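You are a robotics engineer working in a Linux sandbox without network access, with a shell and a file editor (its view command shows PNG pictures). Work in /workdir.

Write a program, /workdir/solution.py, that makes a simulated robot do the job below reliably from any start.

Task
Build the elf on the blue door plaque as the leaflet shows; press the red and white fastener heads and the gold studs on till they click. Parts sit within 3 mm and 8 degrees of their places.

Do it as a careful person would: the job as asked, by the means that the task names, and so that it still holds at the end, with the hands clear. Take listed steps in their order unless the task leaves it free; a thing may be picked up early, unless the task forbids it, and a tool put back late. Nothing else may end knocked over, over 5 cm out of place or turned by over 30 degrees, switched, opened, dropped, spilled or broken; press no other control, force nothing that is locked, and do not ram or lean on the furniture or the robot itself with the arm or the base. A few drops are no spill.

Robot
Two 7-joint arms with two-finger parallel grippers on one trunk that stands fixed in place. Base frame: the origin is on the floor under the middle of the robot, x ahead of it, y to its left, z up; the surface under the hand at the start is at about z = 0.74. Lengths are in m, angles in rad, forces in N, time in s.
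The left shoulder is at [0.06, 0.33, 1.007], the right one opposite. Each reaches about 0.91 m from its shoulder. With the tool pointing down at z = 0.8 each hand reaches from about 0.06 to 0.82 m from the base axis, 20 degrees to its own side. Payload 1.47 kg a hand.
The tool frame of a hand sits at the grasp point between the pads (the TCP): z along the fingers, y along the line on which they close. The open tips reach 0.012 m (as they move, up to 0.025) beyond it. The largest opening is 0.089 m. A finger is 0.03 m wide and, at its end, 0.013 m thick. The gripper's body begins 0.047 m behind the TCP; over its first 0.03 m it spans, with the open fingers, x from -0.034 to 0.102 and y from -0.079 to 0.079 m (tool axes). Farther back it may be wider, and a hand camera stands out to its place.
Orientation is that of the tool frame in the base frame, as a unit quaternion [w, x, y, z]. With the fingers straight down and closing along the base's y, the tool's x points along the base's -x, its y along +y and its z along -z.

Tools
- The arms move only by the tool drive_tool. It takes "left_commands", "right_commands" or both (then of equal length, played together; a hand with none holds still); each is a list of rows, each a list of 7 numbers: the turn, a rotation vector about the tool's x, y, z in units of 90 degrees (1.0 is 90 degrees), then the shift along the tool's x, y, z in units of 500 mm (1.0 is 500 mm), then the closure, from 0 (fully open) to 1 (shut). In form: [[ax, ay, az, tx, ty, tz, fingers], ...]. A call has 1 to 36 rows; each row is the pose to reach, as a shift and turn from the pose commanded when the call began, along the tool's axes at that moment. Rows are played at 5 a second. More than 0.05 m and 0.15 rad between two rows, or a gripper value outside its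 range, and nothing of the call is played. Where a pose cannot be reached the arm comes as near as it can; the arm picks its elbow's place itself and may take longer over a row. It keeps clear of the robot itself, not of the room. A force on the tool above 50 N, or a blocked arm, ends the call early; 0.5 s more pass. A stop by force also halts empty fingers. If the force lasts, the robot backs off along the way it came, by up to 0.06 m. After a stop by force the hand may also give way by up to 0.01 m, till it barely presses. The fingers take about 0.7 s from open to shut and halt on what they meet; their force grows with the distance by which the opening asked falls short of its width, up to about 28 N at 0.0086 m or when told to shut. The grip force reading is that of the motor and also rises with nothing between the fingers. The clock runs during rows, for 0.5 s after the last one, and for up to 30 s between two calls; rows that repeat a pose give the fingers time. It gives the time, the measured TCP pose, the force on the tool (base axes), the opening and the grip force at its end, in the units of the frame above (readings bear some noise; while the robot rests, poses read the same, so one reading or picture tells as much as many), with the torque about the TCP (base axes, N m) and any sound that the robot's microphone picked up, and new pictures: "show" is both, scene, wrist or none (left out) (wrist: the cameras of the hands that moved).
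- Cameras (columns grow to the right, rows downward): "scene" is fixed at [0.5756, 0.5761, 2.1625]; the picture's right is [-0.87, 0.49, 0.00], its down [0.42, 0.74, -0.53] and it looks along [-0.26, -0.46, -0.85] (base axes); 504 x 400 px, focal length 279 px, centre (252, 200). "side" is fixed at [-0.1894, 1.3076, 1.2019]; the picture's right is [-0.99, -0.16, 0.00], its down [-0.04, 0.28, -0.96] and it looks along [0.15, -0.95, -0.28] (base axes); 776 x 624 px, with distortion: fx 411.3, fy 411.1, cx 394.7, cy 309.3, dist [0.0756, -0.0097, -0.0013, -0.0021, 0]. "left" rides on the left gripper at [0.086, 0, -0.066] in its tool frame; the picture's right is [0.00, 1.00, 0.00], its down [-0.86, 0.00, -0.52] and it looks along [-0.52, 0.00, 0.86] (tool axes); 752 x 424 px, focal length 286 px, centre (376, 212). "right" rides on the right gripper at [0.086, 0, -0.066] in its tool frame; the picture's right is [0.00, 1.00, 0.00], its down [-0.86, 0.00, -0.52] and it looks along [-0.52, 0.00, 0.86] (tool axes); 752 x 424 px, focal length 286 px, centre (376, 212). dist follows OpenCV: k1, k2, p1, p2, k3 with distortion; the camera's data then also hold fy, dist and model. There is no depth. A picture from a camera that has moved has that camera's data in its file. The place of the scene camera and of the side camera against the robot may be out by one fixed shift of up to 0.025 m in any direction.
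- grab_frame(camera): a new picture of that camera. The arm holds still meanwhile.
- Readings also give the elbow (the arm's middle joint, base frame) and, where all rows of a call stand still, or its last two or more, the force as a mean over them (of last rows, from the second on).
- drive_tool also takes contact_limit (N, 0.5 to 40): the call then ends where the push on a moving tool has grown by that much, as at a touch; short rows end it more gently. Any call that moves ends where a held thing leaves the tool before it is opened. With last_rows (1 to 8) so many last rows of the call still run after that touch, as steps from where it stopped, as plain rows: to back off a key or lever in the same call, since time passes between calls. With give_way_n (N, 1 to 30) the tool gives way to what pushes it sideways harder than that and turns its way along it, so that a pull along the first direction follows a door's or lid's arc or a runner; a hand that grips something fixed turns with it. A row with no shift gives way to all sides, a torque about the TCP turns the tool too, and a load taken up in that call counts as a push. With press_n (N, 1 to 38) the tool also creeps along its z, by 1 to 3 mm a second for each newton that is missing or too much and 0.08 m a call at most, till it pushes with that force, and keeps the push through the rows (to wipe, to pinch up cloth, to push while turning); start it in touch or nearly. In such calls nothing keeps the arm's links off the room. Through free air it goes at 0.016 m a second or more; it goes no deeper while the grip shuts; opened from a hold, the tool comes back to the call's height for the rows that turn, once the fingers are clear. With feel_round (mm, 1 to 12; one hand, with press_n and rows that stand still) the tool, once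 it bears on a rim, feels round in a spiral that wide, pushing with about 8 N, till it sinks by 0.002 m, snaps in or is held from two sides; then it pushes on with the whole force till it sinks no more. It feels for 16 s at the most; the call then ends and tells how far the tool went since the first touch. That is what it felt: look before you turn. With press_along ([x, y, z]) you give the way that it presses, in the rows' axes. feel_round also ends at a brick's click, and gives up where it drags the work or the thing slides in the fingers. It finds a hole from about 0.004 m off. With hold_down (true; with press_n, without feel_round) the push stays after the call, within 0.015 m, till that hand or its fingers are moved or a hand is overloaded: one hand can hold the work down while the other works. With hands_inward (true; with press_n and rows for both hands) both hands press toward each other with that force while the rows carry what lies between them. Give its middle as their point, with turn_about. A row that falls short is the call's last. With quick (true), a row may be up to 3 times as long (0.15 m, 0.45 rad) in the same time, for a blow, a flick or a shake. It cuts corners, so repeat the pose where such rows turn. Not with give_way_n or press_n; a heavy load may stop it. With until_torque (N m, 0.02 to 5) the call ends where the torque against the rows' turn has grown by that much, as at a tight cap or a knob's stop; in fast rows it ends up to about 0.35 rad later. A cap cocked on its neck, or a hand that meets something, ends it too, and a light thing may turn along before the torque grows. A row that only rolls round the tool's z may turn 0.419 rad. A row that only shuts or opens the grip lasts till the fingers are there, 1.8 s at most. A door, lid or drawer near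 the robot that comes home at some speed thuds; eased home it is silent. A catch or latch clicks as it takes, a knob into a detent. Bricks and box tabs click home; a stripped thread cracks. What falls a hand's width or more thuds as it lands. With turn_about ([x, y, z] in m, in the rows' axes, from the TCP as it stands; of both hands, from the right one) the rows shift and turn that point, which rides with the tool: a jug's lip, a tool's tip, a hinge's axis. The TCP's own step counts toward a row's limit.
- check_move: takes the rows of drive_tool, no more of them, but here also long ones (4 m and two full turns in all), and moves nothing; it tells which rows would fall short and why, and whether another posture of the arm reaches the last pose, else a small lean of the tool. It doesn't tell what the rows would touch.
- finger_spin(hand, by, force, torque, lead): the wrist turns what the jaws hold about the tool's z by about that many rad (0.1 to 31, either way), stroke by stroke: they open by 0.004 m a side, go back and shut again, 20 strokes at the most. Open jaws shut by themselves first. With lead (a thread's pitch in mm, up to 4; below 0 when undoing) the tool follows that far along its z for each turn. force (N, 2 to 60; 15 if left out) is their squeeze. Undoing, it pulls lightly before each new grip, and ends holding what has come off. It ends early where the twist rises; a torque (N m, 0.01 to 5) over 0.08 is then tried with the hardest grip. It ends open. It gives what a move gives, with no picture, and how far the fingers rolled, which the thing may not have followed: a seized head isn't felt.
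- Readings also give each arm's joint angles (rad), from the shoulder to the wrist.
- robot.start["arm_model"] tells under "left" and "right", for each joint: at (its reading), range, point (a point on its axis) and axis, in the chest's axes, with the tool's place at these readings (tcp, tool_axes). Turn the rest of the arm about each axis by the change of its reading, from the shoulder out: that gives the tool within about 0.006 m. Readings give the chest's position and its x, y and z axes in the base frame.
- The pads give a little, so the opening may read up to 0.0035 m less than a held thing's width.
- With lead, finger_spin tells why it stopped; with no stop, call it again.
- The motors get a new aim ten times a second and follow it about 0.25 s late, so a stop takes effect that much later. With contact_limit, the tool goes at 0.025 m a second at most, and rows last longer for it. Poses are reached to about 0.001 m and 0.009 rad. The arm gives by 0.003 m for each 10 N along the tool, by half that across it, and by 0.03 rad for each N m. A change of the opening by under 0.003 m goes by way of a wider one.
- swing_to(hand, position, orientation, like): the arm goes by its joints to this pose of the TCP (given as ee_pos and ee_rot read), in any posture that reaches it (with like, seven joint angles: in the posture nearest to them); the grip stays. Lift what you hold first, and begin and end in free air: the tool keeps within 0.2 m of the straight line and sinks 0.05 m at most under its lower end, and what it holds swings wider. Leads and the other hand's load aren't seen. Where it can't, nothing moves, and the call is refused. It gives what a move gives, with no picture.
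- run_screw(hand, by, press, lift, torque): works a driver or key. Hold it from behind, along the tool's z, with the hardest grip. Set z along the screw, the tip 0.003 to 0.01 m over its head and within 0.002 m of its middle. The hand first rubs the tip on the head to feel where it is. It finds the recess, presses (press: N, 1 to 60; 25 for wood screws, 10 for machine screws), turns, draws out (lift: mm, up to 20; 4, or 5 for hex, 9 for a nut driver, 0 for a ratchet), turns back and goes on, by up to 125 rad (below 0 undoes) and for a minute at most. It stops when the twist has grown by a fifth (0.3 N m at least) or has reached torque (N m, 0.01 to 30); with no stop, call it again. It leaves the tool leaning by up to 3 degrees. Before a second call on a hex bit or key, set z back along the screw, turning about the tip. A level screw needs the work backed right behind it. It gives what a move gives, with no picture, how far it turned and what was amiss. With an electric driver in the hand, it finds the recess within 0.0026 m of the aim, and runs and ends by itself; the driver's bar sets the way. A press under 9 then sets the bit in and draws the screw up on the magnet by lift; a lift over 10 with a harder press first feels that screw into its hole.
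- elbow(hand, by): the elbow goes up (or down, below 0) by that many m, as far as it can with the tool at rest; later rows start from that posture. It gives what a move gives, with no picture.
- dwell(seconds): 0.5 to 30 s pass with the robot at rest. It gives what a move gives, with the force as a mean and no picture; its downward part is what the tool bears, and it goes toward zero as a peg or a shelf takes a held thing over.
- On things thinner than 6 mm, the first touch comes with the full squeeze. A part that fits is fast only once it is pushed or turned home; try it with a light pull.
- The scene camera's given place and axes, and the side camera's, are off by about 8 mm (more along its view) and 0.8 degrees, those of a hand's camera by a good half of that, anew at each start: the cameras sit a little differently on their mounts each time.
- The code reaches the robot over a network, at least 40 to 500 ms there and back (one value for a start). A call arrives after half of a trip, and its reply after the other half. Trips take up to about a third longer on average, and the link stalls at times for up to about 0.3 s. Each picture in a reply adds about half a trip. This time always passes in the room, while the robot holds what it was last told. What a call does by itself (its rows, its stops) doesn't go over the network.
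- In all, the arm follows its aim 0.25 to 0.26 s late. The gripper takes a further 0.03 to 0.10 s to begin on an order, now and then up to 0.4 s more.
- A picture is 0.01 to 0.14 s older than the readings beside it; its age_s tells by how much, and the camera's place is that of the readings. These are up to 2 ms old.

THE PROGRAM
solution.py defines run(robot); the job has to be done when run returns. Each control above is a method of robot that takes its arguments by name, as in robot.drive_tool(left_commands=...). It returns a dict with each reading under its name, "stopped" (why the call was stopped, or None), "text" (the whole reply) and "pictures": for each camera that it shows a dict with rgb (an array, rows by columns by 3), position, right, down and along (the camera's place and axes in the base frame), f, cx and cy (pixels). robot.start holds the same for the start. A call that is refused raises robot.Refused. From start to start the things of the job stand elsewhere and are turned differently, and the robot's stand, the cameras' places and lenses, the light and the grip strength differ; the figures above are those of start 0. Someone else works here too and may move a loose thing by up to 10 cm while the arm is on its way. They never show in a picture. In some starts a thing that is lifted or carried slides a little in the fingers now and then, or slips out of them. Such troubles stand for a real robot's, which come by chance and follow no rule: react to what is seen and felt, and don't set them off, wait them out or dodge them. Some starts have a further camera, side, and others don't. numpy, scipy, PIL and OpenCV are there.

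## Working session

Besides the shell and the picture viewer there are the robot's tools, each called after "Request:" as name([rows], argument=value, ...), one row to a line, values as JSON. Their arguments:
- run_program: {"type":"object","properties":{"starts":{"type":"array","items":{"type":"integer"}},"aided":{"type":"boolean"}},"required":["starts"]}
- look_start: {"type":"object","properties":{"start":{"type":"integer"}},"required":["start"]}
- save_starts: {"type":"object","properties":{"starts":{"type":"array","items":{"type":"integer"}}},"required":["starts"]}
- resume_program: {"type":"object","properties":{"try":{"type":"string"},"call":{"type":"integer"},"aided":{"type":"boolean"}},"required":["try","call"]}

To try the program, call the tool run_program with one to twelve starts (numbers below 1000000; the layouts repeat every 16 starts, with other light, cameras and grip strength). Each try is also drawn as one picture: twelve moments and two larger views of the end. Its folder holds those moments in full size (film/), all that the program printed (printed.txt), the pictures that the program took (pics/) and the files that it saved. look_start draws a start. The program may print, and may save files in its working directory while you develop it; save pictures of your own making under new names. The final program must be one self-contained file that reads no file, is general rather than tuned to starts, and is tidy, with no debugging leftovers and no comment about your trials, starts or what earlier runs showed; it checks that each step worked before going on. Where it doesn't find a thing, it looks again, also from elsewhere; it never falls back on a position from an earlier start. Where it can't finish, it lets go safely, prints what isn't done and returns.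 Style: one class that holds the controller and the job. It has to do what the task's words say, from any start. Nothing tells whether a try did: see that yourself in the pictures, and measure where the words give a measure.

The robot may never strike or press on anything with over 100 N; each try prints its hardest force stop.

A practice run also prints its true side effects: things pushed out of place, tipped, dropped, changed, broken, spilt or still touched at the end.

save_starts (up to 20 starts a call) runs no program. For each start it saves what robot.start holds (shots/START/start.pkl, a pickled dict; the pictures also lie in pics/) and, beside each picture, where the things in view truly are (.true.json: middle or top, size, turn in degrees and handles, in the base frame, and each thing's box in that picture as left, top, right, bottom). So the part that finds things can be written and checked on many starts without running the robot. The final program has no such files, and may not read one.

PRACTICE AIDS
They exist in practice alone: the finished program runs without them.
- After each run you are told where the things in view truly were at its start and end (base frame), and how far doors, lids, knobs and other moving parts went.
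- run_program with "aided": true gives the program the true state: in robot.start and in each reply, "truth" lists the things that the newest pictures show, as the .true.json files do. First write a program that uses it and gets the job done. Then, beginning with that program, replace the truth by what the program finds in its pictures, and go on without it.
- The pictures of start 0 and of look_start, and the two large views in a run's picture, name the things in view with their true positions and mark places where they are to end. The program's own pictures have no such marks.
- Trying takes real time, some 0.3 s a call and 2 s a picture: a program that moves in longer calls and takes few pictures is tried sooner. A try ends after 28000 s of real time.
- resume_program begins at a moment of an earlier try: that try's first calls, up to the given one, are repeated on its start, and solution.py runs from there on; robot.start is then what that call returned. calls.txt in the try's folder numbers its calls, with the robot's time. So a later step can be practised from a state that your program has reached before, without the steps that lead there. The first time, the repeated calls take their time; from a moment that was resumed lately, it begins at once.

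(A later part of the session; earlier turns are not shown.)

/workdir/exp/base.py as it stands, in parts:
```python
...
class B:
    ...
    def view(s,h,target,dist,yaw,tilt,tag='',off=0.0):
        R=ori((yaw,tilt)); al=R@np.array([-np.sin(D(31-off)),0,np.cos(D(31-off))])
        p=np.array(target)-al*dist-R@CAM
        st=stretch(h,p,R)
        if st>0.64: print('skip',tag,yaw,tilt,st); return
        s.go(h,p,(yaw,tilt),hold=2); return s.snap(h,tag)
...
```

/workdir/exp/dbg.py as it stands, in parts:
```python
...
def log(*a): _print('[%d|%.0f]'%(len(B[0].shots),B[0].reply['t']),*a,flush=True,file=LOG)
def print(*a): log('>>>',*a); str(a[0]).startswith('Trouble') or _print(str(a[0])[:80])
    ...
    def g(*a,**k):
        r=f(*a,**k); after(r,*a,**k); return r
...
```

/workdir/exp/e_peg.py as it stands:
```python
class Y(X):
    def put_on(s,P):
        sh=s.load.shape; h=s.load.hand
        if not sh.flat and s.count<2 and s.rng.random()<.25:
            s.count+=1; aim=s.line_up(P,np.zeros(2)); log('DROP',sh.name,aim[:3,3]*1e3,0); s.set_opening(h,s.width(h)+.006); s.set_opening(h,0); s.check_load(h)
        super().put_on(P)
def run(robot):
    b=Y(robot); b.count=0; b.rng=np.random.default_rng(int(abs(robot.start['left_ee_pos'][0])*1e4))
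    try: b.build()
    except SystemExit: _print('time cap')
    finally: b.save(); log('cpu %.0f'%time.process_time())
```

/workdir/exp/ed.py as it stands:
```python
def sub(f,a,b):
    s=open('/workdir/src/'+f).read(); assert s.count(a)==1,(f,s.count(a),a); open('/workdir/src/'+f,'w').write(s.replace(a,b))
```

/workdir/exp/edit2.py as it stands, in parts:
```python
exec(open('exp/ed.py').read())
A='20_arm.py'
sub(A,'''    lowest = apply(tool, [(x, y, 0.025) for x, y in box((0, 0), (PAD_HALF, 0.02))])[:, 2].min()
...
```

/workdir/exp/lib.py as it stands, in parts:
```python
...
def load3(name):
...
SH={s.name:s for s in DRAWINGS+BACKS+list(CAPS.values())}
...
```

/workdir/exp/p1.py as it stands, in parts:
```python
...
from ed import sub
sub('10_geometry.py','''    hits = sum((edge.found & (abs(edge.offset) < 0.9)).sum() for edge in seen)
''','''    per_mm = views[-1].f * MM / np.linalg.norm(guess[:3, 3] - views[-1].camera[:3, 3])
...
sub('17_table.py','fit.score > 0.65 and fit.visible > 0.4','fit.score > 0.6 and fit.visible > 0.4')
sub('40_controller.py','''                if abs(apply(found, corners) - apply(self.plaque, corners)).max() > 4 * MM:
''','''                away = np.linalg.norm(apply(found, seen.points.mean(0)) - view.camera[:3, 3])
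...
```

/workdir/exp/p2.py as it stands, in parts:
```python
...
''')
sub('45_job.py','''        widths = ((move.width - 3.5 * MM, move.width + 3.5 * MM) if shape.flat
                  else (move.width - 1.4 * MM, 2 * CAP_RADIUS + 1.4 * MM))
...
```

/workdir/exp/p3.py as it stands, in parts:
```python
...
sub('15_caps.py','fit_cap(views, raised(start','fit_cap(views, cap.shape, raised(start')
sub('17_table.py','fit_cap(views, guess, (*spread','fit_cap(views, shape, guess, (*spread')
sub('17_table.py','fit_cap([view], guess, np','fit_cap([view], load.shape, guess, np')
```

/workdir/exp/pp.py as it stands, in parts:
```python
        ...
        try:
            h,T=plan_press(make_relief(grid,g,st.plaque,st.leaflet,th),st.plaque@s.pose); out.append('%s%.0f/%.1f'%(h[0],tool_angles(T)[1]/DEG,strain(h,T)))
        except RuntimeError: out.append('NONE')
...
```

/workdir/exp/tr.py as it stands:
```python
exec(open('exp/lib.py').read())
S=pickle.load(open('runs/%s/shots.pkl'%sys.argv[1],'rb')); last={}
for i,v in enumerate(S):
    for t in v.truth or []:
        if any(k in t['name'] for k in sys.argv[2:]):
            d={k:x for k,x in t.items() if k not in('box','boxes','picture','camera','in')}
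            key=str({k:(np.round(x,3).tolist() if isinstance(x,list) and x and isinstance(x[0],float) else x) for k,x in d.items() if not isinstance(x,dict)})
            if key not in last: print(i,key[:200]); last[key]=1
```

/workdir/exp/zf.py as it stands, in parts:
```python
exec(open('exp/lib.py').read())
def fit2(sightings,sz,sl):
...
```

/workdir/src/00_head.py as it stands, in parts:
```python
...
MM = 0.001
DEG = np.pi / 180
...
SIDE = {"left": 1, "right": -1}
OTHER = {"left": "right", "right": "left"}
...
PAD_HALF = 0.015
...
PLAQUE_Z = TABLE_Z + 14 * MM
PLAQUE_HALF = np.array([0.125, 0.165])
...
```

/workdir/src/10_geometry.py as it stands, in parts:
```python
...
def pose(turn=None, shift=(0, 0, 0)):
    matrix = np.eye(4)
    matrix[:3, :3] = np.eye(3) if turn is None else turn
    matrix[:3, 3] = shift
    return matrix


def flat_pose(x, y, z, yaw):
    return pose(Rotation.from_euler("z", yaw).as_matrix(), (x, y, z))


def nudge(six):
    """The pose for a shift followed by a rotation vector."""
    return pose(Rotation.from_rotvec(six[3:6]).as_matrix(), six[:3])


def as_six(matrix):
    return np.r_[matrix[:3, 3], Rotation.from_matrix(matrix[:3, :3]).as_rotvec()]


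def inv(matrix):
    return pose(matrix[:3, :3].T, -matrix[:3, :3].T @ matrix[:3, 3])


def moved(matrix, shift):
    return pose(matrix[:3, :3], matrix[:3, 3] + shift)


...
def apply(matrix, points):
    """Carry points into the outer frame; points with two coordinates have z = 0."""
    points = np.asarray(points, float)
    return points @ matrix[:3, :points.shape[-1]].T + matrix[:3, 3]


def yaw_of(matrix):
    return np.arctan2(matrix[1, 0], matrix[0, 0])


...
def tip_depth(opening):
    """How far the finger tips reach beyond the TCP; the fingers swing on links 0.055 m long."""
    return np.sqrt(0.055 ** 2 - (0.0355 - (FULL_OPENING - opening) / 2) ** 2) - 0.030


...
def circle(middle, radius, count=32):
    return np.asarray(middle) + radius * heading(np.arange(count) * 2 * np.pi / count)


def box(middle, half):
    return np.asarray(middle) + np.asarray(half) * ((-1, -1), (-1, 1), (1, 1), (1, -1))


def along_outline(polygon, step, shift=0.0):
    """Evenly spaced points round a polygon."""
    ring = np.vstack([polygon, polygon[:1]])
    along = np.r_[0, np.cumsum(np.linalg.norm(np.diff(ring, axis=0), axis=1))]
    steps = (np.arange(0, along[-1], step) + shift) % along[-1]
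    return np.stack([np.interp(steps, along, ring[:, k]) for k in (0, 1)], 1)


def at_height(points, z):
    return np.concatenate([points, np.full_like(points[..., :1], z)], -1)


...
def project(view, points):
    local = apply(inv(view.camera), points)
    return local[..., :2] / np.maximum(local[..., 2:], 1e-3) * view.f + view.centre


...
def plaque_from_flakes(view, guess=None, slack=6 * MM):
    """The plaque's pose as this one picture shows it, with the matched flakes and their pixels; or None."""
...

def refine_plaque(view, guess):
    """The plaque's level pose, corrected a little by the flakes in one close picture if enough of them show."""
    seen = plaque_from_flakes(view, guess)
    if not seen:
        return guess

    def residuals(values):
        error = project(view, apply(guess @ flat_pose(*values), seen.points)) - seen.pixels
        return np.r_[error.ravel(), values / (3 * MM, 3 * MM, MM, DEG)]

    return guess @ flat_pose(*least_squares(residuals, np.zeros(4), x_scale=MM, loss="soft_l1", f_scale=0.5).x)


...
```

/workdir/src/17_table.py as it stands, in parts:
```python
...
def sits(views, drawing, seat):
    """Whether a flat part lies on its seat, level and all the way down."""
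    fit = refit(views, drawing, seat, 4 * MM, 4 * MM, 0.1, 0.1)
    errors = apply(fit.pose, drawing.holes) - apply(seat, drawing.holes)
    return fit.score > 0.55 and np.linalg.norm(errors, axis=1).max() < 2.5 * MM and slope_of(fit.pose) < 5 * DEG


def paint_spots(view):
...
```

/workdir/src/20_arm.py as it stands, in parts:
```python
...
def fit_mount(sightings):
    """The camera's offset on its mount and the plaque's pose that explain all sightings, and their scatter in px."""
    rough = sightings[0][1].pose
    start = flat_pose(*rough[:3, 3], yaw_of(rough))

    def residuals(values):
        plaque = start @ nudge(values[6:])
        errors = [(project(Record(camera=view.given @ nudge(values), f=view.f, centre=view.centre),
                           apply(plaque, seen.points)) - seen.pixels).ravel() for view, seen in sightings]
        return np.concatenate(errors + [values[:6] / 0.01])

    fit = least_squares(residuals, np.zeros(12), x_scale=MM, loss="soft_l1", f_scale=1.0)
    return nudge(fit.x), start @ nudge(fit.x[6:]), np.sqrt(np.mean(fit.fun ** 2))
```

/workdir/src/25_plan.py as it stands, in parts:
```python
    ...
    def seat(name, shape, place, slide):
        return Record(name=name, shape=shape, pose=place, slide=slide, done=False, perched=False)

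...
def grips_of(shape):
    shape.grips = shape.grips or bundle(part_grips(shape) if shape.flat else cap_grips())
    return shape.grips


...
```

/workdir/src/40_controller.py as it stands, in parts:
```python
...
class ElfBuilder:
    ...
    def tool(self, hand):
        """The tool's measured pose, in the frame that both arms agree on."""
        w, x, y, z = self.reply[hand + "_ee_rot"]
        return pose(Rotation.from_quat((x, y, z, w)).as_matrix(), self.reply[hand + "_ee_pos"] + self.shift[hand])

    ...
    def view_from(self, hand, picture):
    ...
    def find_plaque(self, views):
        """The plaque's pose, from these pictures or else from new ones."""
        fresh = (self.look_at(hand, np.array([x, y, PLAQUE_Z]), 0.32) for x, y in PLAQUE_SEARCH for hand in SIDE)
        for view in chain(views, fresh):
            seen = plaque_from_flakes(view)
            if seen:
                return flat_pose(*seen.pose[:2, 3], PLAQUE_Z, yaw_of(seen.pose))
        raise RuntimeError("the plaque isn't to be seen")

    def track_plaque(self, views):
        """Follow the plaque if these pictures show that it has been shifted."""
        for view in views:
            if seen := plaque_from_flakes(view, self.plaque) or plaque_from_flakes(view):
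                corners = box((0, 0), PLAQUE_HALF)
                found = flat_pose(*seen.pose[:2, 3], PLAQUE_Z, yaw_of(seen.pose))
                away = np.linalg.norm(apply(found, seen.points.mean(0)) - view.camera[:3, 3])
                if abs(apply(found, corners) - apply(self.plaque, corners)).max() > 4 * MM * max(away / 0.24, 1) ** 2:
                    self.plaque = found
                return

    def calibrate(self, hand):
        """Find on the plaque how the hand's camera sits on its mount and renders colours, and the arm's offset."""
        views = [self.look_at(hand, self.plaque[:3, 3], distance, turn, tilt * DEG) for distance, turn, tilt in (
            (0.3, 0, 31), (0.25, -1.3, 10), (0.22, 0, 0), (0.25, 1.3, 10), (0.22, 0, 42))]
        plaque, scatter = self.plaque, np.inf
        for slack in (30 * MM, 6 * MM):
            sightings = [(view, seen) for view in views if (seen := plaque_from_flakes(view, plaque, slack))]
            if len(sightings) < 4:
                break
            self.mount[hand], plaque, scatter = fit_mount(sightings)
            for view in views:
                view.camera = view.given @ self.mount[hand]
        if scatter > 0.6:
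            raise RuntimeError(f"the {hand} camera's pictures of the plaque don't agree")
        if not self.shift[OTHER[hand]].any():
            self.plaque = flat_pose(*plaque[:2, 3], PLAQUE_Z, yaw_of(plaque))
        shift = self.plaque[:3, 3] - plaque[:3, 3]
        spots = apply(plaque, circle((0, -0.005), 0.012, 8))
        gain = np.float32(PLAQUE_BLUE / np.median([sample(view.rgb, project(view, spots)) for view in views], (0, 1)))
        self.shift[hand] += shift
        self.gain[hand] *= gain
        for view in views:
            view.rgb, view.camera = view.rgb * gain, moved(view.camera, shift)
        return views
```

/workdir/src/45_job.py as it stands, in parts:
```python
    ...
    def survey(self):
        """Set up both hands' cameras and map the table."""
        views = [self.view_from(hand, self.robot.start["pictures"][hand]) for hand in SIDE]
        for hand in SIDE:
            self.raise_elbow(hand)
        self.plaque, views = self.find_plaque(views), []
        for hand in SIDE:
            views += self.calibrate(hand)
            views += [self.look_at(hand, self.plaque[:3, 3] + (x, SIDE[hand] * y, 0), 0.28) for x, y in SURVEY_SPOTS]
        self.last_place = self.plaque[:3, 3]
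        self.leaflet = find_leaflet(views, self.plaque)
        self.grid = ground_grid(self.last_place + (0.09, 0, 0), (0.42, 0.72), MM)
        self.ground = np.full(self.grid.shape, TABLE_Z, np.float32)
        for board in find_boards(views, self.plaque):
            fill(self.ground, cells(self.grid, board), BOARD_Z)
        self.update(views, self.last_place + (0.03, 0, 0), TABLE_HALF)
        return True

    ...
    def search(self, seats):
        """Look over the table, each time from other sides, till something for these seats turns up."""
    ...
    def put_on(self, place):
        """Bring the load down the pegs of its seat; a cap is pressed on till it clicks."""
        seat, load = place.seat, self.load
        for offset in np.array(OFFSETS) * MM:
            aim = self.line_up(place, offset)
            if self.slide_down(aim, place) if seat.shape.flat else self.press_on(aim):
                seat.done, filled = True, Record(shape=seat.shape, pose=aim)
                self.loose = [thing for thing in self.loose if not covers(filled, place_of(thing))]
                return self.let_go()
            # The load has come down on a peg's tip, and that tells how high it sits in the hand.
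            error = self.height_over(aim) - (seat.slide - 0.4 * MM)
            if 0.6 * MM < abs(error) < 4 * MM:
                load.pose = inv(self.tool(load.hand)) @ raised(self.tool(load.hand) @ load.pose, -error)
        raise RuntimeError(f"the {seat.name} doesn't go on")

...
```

```bash
cd /workdir; cat > exp/zf2.py <<'E'
exec(open('exp/zf.py').read().split('for d in sorted')[0])
R={}
for d in sorted(glob.glob('runs/022*/state.pkl'))+['runs/021_start97/state.pkl']:
    S,st=load3(d.split('/')[1])
    if 'PLAQUE MOVED' in open(d[:-9]+'log.txt').read(): continue
    for h in SIDE:
        idx=[i for i in range(len(S)) if S.raw[i].hand==h]
        V=[S[i] for i in idx[:5]]
        sight=[(v,s) for v in V if (s:=plaque_from_flakes(v,st.plaque,30*MM) or plaque_from_flakes(v))]
        later=[]
        for i in idx[9:]:
            if S.raw[i].tag in('hover','check') or len(later)<6:
                v=S[i]
                if s:=plaque_from_flakes(v,st.plaque): v.rawg=moved(v.given,-S.raw[i].shift); v.rgb=v.free=None; later.append((v,s))
        for k,(sz,sl) in enumerate(((1,1),(1e-6,1),(1e-6,1e-6))):
            m,p,sc=fit2(sight,sz,sl); p0=flat_pose(*p[:3,3],yaw_of(p))
            for v,s in later:
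                cam=v.rawg@m@inv(v.camera)@s.pose; c=np.r_[s.points.mean(0)]
                R.setdefault((h,k,v.tag=='hover'),[]).append((apply(cam,c)-apply(p0,c))*1e3)
for k in sorted(R): a=np.array(R[k]); print(k,len(a),np.median(a,0),1.48*np.median(abs(a-np.median(a,0)),0))
E
T=500 ./py exp/zf2.py
```

```text
('left', 0, False) 86 [-0.01  0.06  0.  ] [0.29 0.21 0.16]
('left', 0, True) 78 [-0.03  0.06  0.02] [0.26 0.32 0.12]
('left', 1, False) 86 [ 0.02  0.07 -0.05] [0.28 0.2  0.18]
('left', 1, True) 78 [-0.11  0.16 -0.05] [0.3  0.29 0.16]
('left', 2, False) 86 [-0.01  0.02 -0.05] [0.28 0.17 0.15]
('left', 2, True) 78 [-0.11  0.14 -0.04] [0.32 0.28 0.15]
('right', 0, False) 50 [0.21 0.01 0.  ] [0.53 0.49 0.29]
('right', 0, True) 45 [ 0.04 -0.01  0.01] [0.32 0.4  0.14]
('right', 1, False) 50 [-0.06  0.    0.17] [0.49 0.31 0.28]
('right', 1, True) 45 [0.01 0.11 0.13] [0.37 0.5  0.15]
('right', 2, False) 50 [-0.04  0.01  0.13] [0.5  0.36 0.22]
('right', 2, True) 45 [-0.    0.1   0.14] [0.37 0.49 0.14]
```

```bash
cd /workdir; cat exp/ed.py; cat exp/st2.py; python3 exp/st2.py 015 019 021 022 2>&1 | grep -i "boot\|hand" | head -50
```

```text
def sub(f,a,b):
    s=open('/workdir/src/'+f).read(); assert s.count(a)==1,(f,s.count(a),a); open('/workdir/src/'+f,'w').write(s.replace(a,b))
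import sys,io,contextlib
with contextlib.redirect_stdout(io.StringIO()): exec(open('exp/st.py').read())
for kind in ('boot','hand','sleeve','thigh'):
    G=collections.defaultdict(list)
    for e in C[kind]:
        if e['held'] or e['tr']: G[round(float(e['w']))].append(e)
    print(kind)
    for w in sorted(G): print('  ',w,' '.join('%s%s/%s%s%s'%('R' if 'right' in e['to'] else 'L',e['to'].split('[')[-1].split()[1].split('.')[0],e['ov'][0],'%+.1f'%(float(e['held'])-float(e['w'])) if e['held'] else '',('!'+('S' if 'slip' in e['tr'] else 'H' if 'hold' in e['tr'] or 'no pr' in e['tr'] else '?') if e['tr'] else '')+('x%d'%e['loads'] if e['loads']>1 else '')) for e in G[w]))
boot
hand
```

```bash
cd /workdir; cat exp/st.py; ./py exp/st2.py 019 021 022 2>&1 | cut -c1-600 | head -50
```

```text
import glob,re,sys,collections
C=collections.defaultdict(list); bad=[]
for f in sorted(g for a in sys.argv[1:] for g in glob.glob('runs/%s*/log.txt'%a)):
    cur=None; ev=[]
    for l in open(f):
        m=re.match(r'\[(\d+)\|(\d+)\] PLAN (.*?) (left|right) ([\d.inf]+) w ([\d.]+) ov ([\d.]+) \[(.*?)\] -> (.*)',l)
        if m: cur=dict(run=f[5:-8],n=m[1],kind=m[3].replace(' (mirrored)','').replace(' fastener head',''),cost=m[5],w=m[6],ov=m[7],ang=m[8],to=m[9].strip(),loads=0,tr='',held=''); ev.append(cur)
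        elif cur and ' held w' in l: cur['held']=l.split()[3]
        elif cur and '  load ' in l: cur['loads']+=1
        elif cur and 'DROP' in l: cur=None
        elif cur and '>>> Trouble' in l and "isn't where" not in l and 'room' not in l: cur['tr']=l.split('Trouble: ')[1].strip()[:34]; cur=None
    for e in ev:
        C[e['kind']].append(e)
        if e['tr'] or e['loads']>2: bad.append(e)
for k,v in C.items(): print(k,len(v),'tries',sorted(collections.Counter(e['loads'] for e in v).items()),dict(collections.Counter(re.sub(r'the (\w+ )*?(slipped|doesn)',r'\2',e['tr'])[:22] for e in v if e['tr'])))
for e in bad:
    if e['kind'] not in('red','white','gold stud') or len(sys.argv)==2: print(e['run'][:3],e['run'][9:],e['n'],e['kind'],e['cost'],e['w'],e['held'],e['ov'],'[%s]'%' '.join(e['ang'].split()),' '.join(e['to'].split())[:42],e['loads'],e['tr'])
boot
   33 L-20/4+0.3!S L-20/4+0.4 R55/4!H R15/4-6.6!S R45/4-0.2 R15/4+0.4
   36 L15/3+0.8 R0/4+0.8 R0/4+0.8 R45/4+0.9 L0/4+1.2 R0/4+1.1 R0/4+0.9 R0/4+0.6 L30/4+0.9 R30/3+0.8 L0/4+1.1 L0/4+0.7 L0/4+1.1 R0/4+0.9 R0/4+0.8 L0/4+0.8 R0/4+1.0 L0/4+1.0 R45/4!S R15/4!H R15/4!H R45/4!S R45/4!H R45/4!S L0/4+0.6 R0/4+0.7 L0/4+0.7 R55/4+0.8 L30/4+0.9 R30/4+0.8
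   40 L30/4+0.9 L45/4+1.0 L30/4+0.5
   42 L30/3+0.3 R45/4+0.3!S L30/4+1.0 L55/3+0.3 R30/3+0.3!? R15/3!H R15/3!H L30/4+0.4 L30/4+0.5x2 R45/4!H R30/3!S
   58 L45/4+0.3 R15/4+0.5 R15/4+0.6 L45/4+0.5 R15/4+0.7 R15/4+0.6 L45/4+0.6
hand
   26 R30/3+1.1!?
   27 R45/4+0.8 L15/3+0.2 R30/3+0.7 R30/4-0.2 R15/3+0.7 L30/3+0.6
   28 L15/4+0.7 R15/3!? L15/4+0.8 R45/3+0.3x4 L15/4+0.7 R15/3+0.0x2
   30 L15/3+0.4 R30/3-0.8!S L15/4-0.4 R30/3-0.3 L15/3-0.1 R30/3+0.5 R55/4+0.0 L15/4+0.7!S L15/3+0.0 L15/3-0.1 R15/3-0.5 L15/4-0.4 R15/3+0.0 R15/3+0.0!?x6 R30/3+0.2 L15/4-0.5 R55/4-0.2 R55/4-0.5
   34 R15/3-0.2 L15/4+0.6
   46 L15/4-0.6 L15/4-1.1
   72 R45/4-0.8 R45/3-0.8 L45/3+0.1 R45/4-0.8 R45/3-0.4 L45/4+0.7 L45/3+0.1x5 R45/3-0.7
sleeve
   28 R30/3+0.8 R15/3+0.2 L15/4+0.5 L0/4+0.6 R15/4+0.4 L15/3+0.2 R15/4-0.4 L15/4-0.4 L0/3!H L15/3+0.5 R15/4+0.6 R15/4+0.1 L0/4+0.4 R15/4+0.4 R15/4+0.7x2 L15/4+0.4 L15/4-0.2 L15/4+0.4 L15/4+0.5 R30/4+0.8 L15/4-0.2 R30/4-0.2 R45/4+0.4 L15/4+0.4 R-20/4-0.1 L15/4-0.4x2 R0/4+0.5 L45/4+0.7 R15/4+0.3 L0/4+0.3 R15/4+0.1!S R15/4+0.6x2 L15/4+0.6 L0/4+0.3 L15/4+0.4 R30/4+0.9 R15/4+0.4 L15/4+0.7
   60 R30/3-0.4
   61 L30/3-0.3 L55/3+0.3 L30/4+0.3 L0/4+0.1 R30/4-0.3 L30/4-0.4 L30/3-0.2 R30/3-0.1 R15/4-0.2 L15/4+0.3
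thigh
   34 R0/4+1.0 L15/3+0.1 R15/4+0.7 R0/4+0.9 R15/4+0.7 R15/4-0.1 L15/4+0.2 R15/4+0.5 R30/4-0.6 L30/4+0.2 L30/4+0.3 L0/3+0.5 R0/4+0.7 R15/4+0.7 L30/4+0.0!S L15/4-0.3 R15/4+0.7 R-20/4+0.1!S R45/4+0.3 L0/4+0.5 R0/4+0.9 R0/4+0.6 R15/4+0.8 R15/4+0.3 L15/4+0.5 R15/4+0.4 R30/4-0.2 L30/4-0.1
   64 L15/4+0.5 L0/3+0.4 L45/4+0.6 L15/4+0.8 L15/4+0.6!S R0/4+0.5 R30/4+0.6 L15/4+0.5 L-20/4+0.6 R45/4+0.7 R15/4+0.9 L15/4+0.4 L15/4+0.5 L15/4+0.4 R0/4+0.7 R45/3!H L45/4+0.9 L30/4+0.5 L15/4+0.6 L45/4+0.8 R0/4+0.8x2 L15/4+0.4 L15/4+0.6
```

```bash
cd /workdir; python3 - <<'E'
exec(open('exp/ed.py').read())
sub('20_arm.py','''    rough = sightings[0][1].pose
    start = flat_pose(*rough[:3, 3], yaw_of(rough))

    def residuals(values):
        plaque = start @ nudge(values[6:])
        errors = [(project(Record(camera=view.given @ nudge(values), f=view.f, centre=view.centre),
                           apply(plaque, seen.points)) - seen.pixels).ravel() for view, seen in sightings]
        return np.concatenate(errors + [values[:6] / 0.01])

    fit = least_squares(residuals, np.zeros(12), x_scale=MM, loss="soft_l1", f_scale=1.0)
    return nudge(fit.x), start @ nudge(fit.x[6:]), np.sqrt(np.mean(fit.fun ** 2))''','''    start = lying_flat(sightings[0][1].pose)

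    def plaque_for(values):
        return start @ flat_pose(*values[6:8], 0, values[8])

    def residuals(values):
        errors = [(project(Record(camera=view.given @ nudge(values), f=view.f, centre=view.centre),
                           apply(plaque_for(values), seen.points)) - seen.pixels).ravel() for view, seen in sightings]
        return np.concatenate(errors + [values[:6] / 0.01])

    fit = least_squares(residuals, np.zeros(9), x_scale=MM, loss="soft_l1", f_scale=1.0)
    return nudge(fit.x), plaque_for(fit.x), np.sqrt(np.mean(fit.fun ** 2))''')
sub('10_geometry.py','''def refine_plaque(view, guess):''','''def lying_flat(plaque):
    """The nearest pose in which the plaque lies on the table."""
    return flat_pose(*plaque[:2, 3], PLAQUE_Z, yaw_of(plaque))


def refine_plaque(view, guess):''')
sub('40_controller.py','''                return flat_pose(*seen.pose[:2, 3], PLAQUE_Z, yaw_of(seen.pose))''','''                return lying_flat(seen.pose)''')
sub('40_controller.py','''                corners = box((0, 0), PLAQUE_HALF)
                found = flat_pose(*seen.pose[:2, 3], PLAQUE_Z, yaw_of(seen.pose))
''','''                corners, found = box((0, 0), PLAQUE_HALF), lying_flat(seen.pose)
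''')
sub('40_controller.py','''        if not self.shift[OTHER[hand]].any():
            self.plaque = flat_pose(*plaque[:2, 3], PLAQUE_Z, yaw_of(plaque))
        shift = self.plaque[:3, 3] - plaque[:3, 3]
''','''        if hand == "left":
            self.plaque = plaque
        shift = self.plaque[:3, 3] - plaque[:3, 3]
        if np.linalg.norm(shift) > 6 * MM:
            raise RuntimeError("the hands' cameras don't see the plaque in the same place")
''')
sub('40_controller.py','''"""The tool's measured pose, in the frame that both arms agree on."""''','''"""The tool's measured pose, in the frame of the left arm's readings."""''')
sub('45_job.py','''        views = [self.view_from(hand, self.robot.start["pictures"][hand]) for hand in SIDE]
''','''        views = [self.view_from(hand, self.robot.start["pictures"][hand]) for hand in SIDE if self.plaque is None]
''')
sub('45_job.py','''            if 0.6 * MM < abs(error) < 4 * MM:''','''            if 0.6 * MM < abs(error) < (2.3 if seat.shape.flat else 4) * MM:''')
E
cat > exp/bg.py <<'E'
exec(open('exp/lib.py').read())
ims=[]
for name in ('boot','hand'):
    d=SH[name]; g=grips_of(d); im=np.full((700,700,3),255,np.uint8); px=lambda p:np.int32((np.asarray(p)[...,:2]-d.middle)*(6000,-6000)+350)
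    cv2.polylines(im,[px(d.outline)],True,(0,0,0),2)
    for h in d.holes: cv2.circle(im,tuple(map(int,px(h))),16,(0,0,0))
    o=along_outline(d.outline,.2*MM); seen={}
    for T,w,c,ov in zip(g.tools,g.widths,g.costs,g.overlaps):
        y=T[:3,1]; mid=T[:2,3]@y[:2]; s=o@y[:2]-mid
        P=apply(inv(T),at_height(o,-1*MM)); ok=(abs(P[:,0])<PAD_HALF)&(P[:,2]<tip_depth(w))
        if not ok.any(): continue
        a,b=o[ok][s[ok].argmax()],o[ok][s[ok].argmin()]
        k=(round(w*500),round((np.arctan2(y[1],y[0])/DEG)%180/10)%18)
        if c<seen.get(k,(9,))[0]: seen[k]=(c,a,b,w)
    for k,(c,a,b,w) in sorted(seen.items()):
        cv2.line(im,tuple(map(int,px(a))),tuple(map(int,px(b))),(0,0,255),1); cv2.putText(im,'%.0f/%.1f'%(w*1e3,c),tuple(map(int,px(a*.8+b*.2))),0,.45,(200,0,0),1); print(name,k,'w %.1f c %.2f'%(w*1e3,c),end='; ')
    ims.append(im); print(len(g.tools))
cv2.imwrite('v/a.png',np.hstack(ims))
E
./py exp/bg.py
```

```text
boot (10, 7) w 19.5 c 2.30; boot (11, 0) w 21.4 c 1.37; boot (11, 1) w 21.7 c 0.98; boot (16, 0) w 32.8 c 2.16; boot (16, 1) w 33.0 c 1.08; boot (16, 2) w 32.4 c 0.83; boot (16, 3) w 32.2 c 1.56; boot (16, 17) w 33.0 c 1.43; boot (17, 0) w 33.2 c 0.97; boot (17, 17) w 33.3 c 1.16; boot (18, 0) w 35.6 c 0.73; boot (18, 1) w 35.9 c 0.46; boot (19, 0) w 38.6 c 1.62; boot (19, 1) w 38.9 c 1.67; boot (20, 1) w 39.1 c 1.18; boot (20, 2) w 39.5 c 1.17; boot (20, 3) w 40.2 c 1.04; boot (20, 4) w 40.0 c 0.91; boot (21, 5) w 42.0 c 2.01; boot (21, 6) w 42.5 c 0.65; boot (21, 7) w 42.4 c 1.01; boot (21, 13) w 42.4 c 0.85; boot (21, 14) w 42.3 c 0.77; boot (21, 15) w 41.5 c 1.10; boot (28, 0) w 56.6 c 1.74; boot (29, 16) w 58.2 c 1.23; boot (29, 17) w 58.5 c 1.31; 1255
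hand (5, 1) w 10.8 c 3.24; hand (6, 16) w 12.1 c 3.13; hand (8, 4) w 16.3 c 3.36; hand (11, 0) w 22.6 c 2.25; hand (11, 16) w 23.0 c 2.15; hand (11, 17) w 22.9 c 1.86; hand (12, 16) w 23.3 c 1.69; hand (13, 1) w 26.8 c 1.21; hand (13, 2) w 26.7 c 0.34; hand (13, 3) w 26.9 c 0.59; hand (13, 4) w 27.0 c 1.54; hand (14, 1) w 27.2 c 1.15; hand (14, 4) w 27.6 c 0.72; hand (14, 5) w 28.5 c 1.23; hand (15, 2) w 29.9 c 1.15; hand (15, 3) w 29.9 c 1.17; hand (15, 16) w 30.0 c 2.04; hand (15, 17) w 29.8 c 2.08; hand (16, 1) w 31.1 c 1.87; hand (16, 2) w 32.4 c 1.86; hand (16, 3) w 32.4 c 0.90; hand (17, 3) w 33.1 c 2.39; hand (17, 5) w 33.7 c 0.70; hand (17, 6) w 33.7 c 1.21; hand (18, 8) w 36.7 c 2.64; hand (19, 8) w 38.7 c 2.30; hand (23, 0) w 46.2 c 1.32; hand (23, 1) w 45.3 c 1.09; hand (24, 7) w 48.6 c 1.80; hand (28, 5) w 55.5 c 1.68; hand (28, 8) w 56.9 c 2.49; hand (36, 10) w 72.4 c 1.13; 913
```

View /workdir/v/a.png

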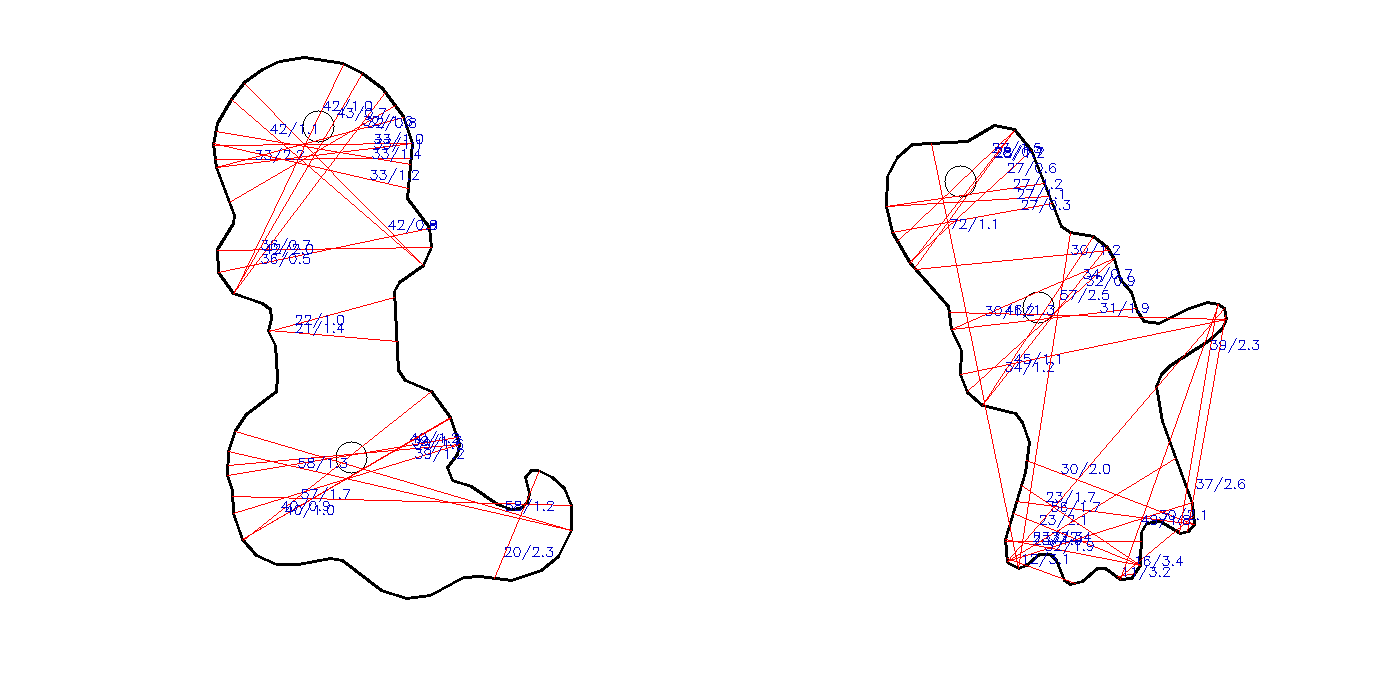

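```bash
cd /workdir; grep -n "sits\|sit as\|PLAN hand\|Trouble\|  load\|drive" runs/022_start127/log.txt | awk -F'[[|]' '$2>=56 && $2<=92' | cut -c1-170 | head -60; cat exp/gv.py; ./py exp/tr.py 022_start127 hand | tail -8
```

```text
79:[56|524]  load 0.87 [ 0.3 -0.9  0.4] [3.  1.5 1.1]
81:[56|529]   drive [2, 6] err [-0.2  0.   0.5] w 29.5  
84:[58|540] PLAN hand (mirrored) left 5.4 w 33.7 ov 4.4 [-94.6   9.5  -0.5] -> rest [665.4  20.7 759.8] 0 [70. 15.  0.] 
89:[61|584] PLAN hand (mirrored) right 2.3 w 26.7 ov 3.0 [-82.   29.2  -1.4] -> left hand [161.5  30.    0. ] lift 2.5
92:[63|611]  load 0.80 [ 1.  -0.1  0.6] [-0.6  1.6  0.4]
94:[63|616]   drive [2, 6] err [-0.3  0.7  5.6] w 27.3 stopped in row 7 (right hand): the force on the tool changed by as much as was asked; the commanded pose now lies o
95:[63|618]   drive [1, 6] err [-0.1  0.1  1.1] w 27.3  
106:[70|703]  load 0.77 [ 0.2 -0.6  0. ] [-0.1 -1.  -0.2]
108:[70|708]   drive [2, 6] err [0.  0.4 8.7] w 36.7 stopped in row 6 (left hand): the force on the tool changed by as much as was asked; the commanded pose now lies on t
109:[70|711]   drive [1, 6] err [ 0.1 -0.2  1. ] w 36.7  
111:[72|719]  sits boot True 0.89 [ 0.4 -0.3 -1.7  0.4 -0.9  0.2]
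112:[72|719]  sits boot (mirrored) True 0.90 [-0.2  0.2 -1.4  0.3  1.1  0.1]
113:[72|719]  sits hand False 0.88 [ 0.2  1.  -2.2 -0.5 -0.5 -0.4]
114:[72|719]  sits hand (mirrored) True 0.89 [ 0.4  1.4 -1.9  0.1  1.3  0.7]
116:[74|726]  sits hand False 0.83 [ 0.   1.1 -2.1 -0.6 -0.3 -0. ]
117:[74|726] >>> The right hand doesn't sit as it should.
121:[76|734] PLAN hand left 2.3 w 29.7 ov 4.4 [-148.9   55.2   -0.5] -> right hand [-148.5   55.    -0. ] lift 0.5
124:[78|752]  load 0.90 [-0.  -0.5 -0. ] [ 2.9  2.4 -0.7]
126:[78|758]   drive [2, 6] err [-0.6 -0.6  1. ] w 28.7  
128:[80|767]  sits boot True 0.90 [ 0.4 -0.4 -1.6  0.3 -1.1  0.2]
129:[80|767]  sits boot (mirrored) True 0.89 [-0.2  0.1 -1.4  0.2  1.3  0.2]
130:[80|767]  sits hand False 0.88 [-0.1  1.2 -2.2 -0.7 -0.  -1.6]
131:[80|767]  sits hand (mirrored) True 0.88 [ 0.4  1.2 -1.8  0.2  1.3  0.7]
133:[82|774]  sits hand False 0.86 [-0.3  1.2 -2.  -0.3 -0.6 -1.4]
134:[82|774] >>> The right hand doesn't sit as it should.
138:[84|782] PLAN hand left 2.5 w 27.6 ov 3.0 [-139.8   15.1   -0.4] -> right hand [-138.5   15.     0. ] lift 0.5
141:[86|801]  load 0.82 [ 0.4 -1.9  0.1] [-0.2  0.9  3.3]
143:[86|806]   drive [2, 6] err [ 0.5 -0.1  8.7] w 27.6 stopped in row 6 (left hand): the force on the tool changed by as much as was asked; the commanded pose now lies o
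144:[86|808]   drive [1, 6] err [ 0.4 -0.1  8.6] w 27.6 stopped in row 6 (left hand): the force on the tool changed by as much as was asked; the commanded pose now lies o
145:[86|810]   drive [1, 6] err [ 0.4 -0.3  8.8] w 27.6 stopped in row 5 (left hand): the force on the tool changed by as much as was asked; the commanded pose now lies o
146:[87|813]  load 0.84 [ 1.3 -0.3  0.4] [-1.7 -1.2  0. ]
148:[87|819]   drive [2, 6] err [-0.4 -0.2  0.4] w 27.6  
150:[89|827]  sits boot True 0.90 [ 0.3 -0.2 -0.7  0.6 -1.1  0.2]
151:[89|827]  sits boot (mirrored) True 0.91 [ 0.   0.3 -0.3  0.6  0.9  0.1]
152:[89|827]  sits hand True 0.87 [-0.3  0.7 -1.2 -0.1 -0.6 -0.5]
153:[89|827]  sits hand (mirrored) True 0.89 [ 0.7  1.2 -1.4  0.1  1.2  0.7]
exec(open('exp/lib.py').read())
ims=[]
for a in sys.argv[1:]:
    run,n=a.split(':'); n=int(n); S,st=load3(int(run)); k=[k for k in st.notes if k['what']=='last' and k['n']==n][0]; sh=SH[k['name']]; v=S[n-1]
    T=raised(v.tool,-.055); w=v.opening-2*FINGER_GAP; G=inv(k['pose'])@T; P=k['fit'] if k['fit'] is not None else k['pose']
    g=ground_grid(sh.middle,.065,.35*MM); px=np.float32(project(v,apply(P,g.xy))); im=u8(cv2.remap(v.rgb,px,None,cv2.INTER_CUBIC)**.7*5.3)
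    cv2.polylines(im,[np.int32(cells(g,sh.outline)*16)],True,(255,0,0),1,cv2.LINE_AA,4)
    for side in (-1,1):
        q=apply(G,np.array([(x,side*w/2,tip_depth(w)-b) for x in np.linspace(-15,15,31)*MM for b in np.arange(0,12)*MM]))
        for p in q[(q[:,2]<0)]: cv2.circle(im,tuple(np.int32(cells(g,p))),1,(0,0,255) if p[2]>-2e-3 else (0,255,255),-1)
    cv2.putText(im,a+' w%.0f'%(w*1e3),(1,12),0,.45,(0,255,0)); ims.append(im)
mont(ims,4,'v/a.png')
59 {'name': 'elf hand', 'centre': [0.665, 0.041, 0.757], 'size': [0.057, 0.077, 0.006], 'yaw': -152.0, 'tilt': 0, 'foot_top_z': [0.754, 0.759]}
62 {'name': 'elf hand', 'centre': [0.743, 0.031, 0.794], 'size': [0.057, 0.077, 0.006], 'yaw': 91.0, 'tilt': 2, 'foot_top_z': [0.79, 0.798]}
63 {'name': 'elf hand', 'centre': [0.741, 0.033, 0.762], 'size': [0.057, 0.077, 0.006], 'yaw': 92.0, 'tilt': 0, 'foot_top_z': [0.76, 0.765]}
77 {'name': 'elf hand', 'centre': [0.738, 0.198, 0.794], 'size': [0.056, 0.076, 0.006], 'yaw': 91.0, 'tilt': 0, 'foot_top_z': [0.791, 0.797]}
78 {'name': 'elf hand', 'centre': [0.737, 0.197, 0.762], 'size': [0.056, 0.076, 0.006], 'yaw': 91.0, 'tilt': 0, 'foot_top_z': [0.76, 0.765]}
85 {'name': 'elf hand', 'centre': [0.737, 0.201, 0.795], 'size': [0.056, 0.076, 0.006], 'yaw': 95.0, 'tilt': 0, 'foot_top_z': [0.792, 0.798]}
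86 {'name': 'elf hand', 'centre': [0.739, 0.199, 0.791], 'size': [0.056, 0.076, 0.006], 'yaw': 92.0, 'tilt': 1, 'foot_top_z': [0.788, 0.794]}
87 {'name': 'elf hand', 'centre': [0.736, 0.198, 0.762], 'size': [0.056, 0.076, 0.006], 'yaw': 92.0, 'tilt': 0, 'foot_top_z': [0.76, 0.765]}
```

```bash
cd /workdir; cat > exp/ss.py <<'E'
import glob,re,sys,numpy as np,collections
np.set_printoptions(precision=1,suppress=True,linewidth=200)
R=collections.defaultdict(list)
for f in sorted(g for a in sys.argv[1:] for g in glob.glob('runs/%s*/log.txt'%a)):
    for l in open(f):
        m=re.search(r'sits (\w+).*? (True|False) ([\d.]+) \[(.*)\]',l)
        if m:
            v=[float(m[3])]+list(map(float,m[4].split())); R[m[1]].append(v)
            if m[2]=='False': print(f[5:-8],l.strip())
for k,v in R.items(): v=np.array(v); v[:,0]*=100; print(k,len(v),'med',np.median(v,0),'lo',np.percentile(v,3,0),'hi',np.percentile(v,97,0))
E
python3 exp/ss.py 019 021 022
```

```text
022_start117 [65|485]  sits hand False 0.83 [ 0.3  0.8 -2.3  0.2 -1.4 -0.3]
022_start127 [72|719]  sits hand False 0.88 [ 0.2  1.  -2.2 -0.5 -0.5 -0.4]
022_start127 [74|726]  sits hand False 0.83 [ 0.   1.1 -2.1 -0.6 -0.3 -0. ]
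022_start127 [80|767]  sits hand False 0.88 [-0.1  1.2 -2.2 -0.7 -0.  -1.6]
022_start127 [82|774]  sits hand False 0.86 [-0.3  1.2 -2.  -0.3 -0.6 -1.4]
thigh 36 med [89.  -0.2  0.1  0.2  0.  -0.6  0.2] lo [82.1 -1.  -0.6 -0.7 -0.7 -0.9 -0.4] hi [93.   0.4  0.6  0.8  1.2  0.   0.8]
sleeve 36 med [86.   0.1 -0.1 -0.8 -0.1 -0.6 -0.1] lo [80.1 -1.  -1.  -1.4 -2.1 -1.  -0.3] hi [91.   0.5  1.1  0.4  1.6  0.1  0.5]
tunic 18 med [88.  -0.3  0.1 -0.8 -0.2  0.   0. ] lo [82.6 -0.8 -0.4 -1.4 -0.6 -0.3 -0.2] hi [91.   0.2  0.9 -0.4  0.6  0.4  0.2]
boot 34 med [91.5  0.1  0.  -0.3  0.5  0.   0.2] lo [82.  -0.6 -0.5 -1.6 -0.1 -1.1 -0.7] hi [95.   0.5  0.8  0.5  0.8  1.1  0.5]
hand 37 med [84.  -0.1  0.7 -1.5  0.5 -0.3 -0.2] lo [79.1 -0.5  0.1 -2.2 -0.7 -1.8 -1.4] hi [89.   0.7  1.5 -0.   1.   1.5  1.2]
head 5 med [97.  -0.2 -0.5 -1.   0.2  0.1 -0.3] lo [96.  -0.7 -0.9 -1.4 -0.1 -0.1 -0.5] hi [98.9  0.4  0.2 -0.7  0.4  0.4  0.1]
```

```bash
cd /workdir; python3 - <<'E'
exec(open('exp/ed.py').read())
sub('17_table.py','''    errors = apply(fit.pose, drawing.holes) - apply(seat, drawing.holes)
''','''    errors = apply(fit.pose, drawing.holes) - apply(seat, drawing.holes)
    # No part can lie lower than its seat, so a depth counts for less than a height.
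    errors[:, 2] = np.maximum(errors[:, 2], -0.4 * errors[:, 2])
''')
E
python3 build.py; python3 exp/lint.py; cat > exp/t1.py <<'E'
exec(open('exp/lib.py').read())
S,st=load3('022_start127')
for h in SIDE:
    idx=[i for i in range(len(S)) if S.raw[i].hand==h]; V=[S[i] for i in idx[:5]]
    m,p,sc=fit_mount([(v,s) for v in V if (s:=plaque_from_flakes(v,st.plaque,30*MM))]); print(as_six(m)*1e3,as_six(st.mount[h])*1e3,as_six(p)*1e3,sc)
E
./py exp/t1.py; python3 build.py exp/dbg.py exp/e_peg.py
```

```text
2250 lines
unused def __init__
undefined set()
unread fields {None}
defaults [('pose', ['turn', 'shift']), ('tool_turn', ['roll']), ('circle', ['count']), ('along_outline', ['shift']), ('plaque_from_flakes', ['guess', 'slack']), ('fit_print', ['spread']), ('cap_tones', ['rings']), ('covers', ['margin']), ('sees', ['steepness']), ('confirm', ['relief']), ('clear_of_table', ['load']), ('parking', ['tilt']), ('camera_pose', ['off']), ('plan_move', ['most']), ('cover', ['floor', 'tip']), ('drive', ['opening']), ('head_for', ['opening']), ('travel', ['opening']), ('look_at', ['turn', 'tilt']), ('look_closely', ['turn']), ('relief', ['without']), ('note_miss', ['tool']), ('look_round', ['turn']), ('plan', ['most'])]
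[-3.53  0.38 -6.26 -1.78  6.01  0.85] [-3.72  0.25 -5.85 -1.96  6.44  2.21] [ 723.95  114.91  754.      0.      0.   1598.71] 0.14433461617107832
[-0.81 -2.36 -0.67 -6.12  7.12  0.24] [-0.76 -2.51 -2.22 -6.62  7.91  0.93] [ 724.87  114.34  754.      0.      0.   1604.28] 0.14488047438309157
2350 lines
```

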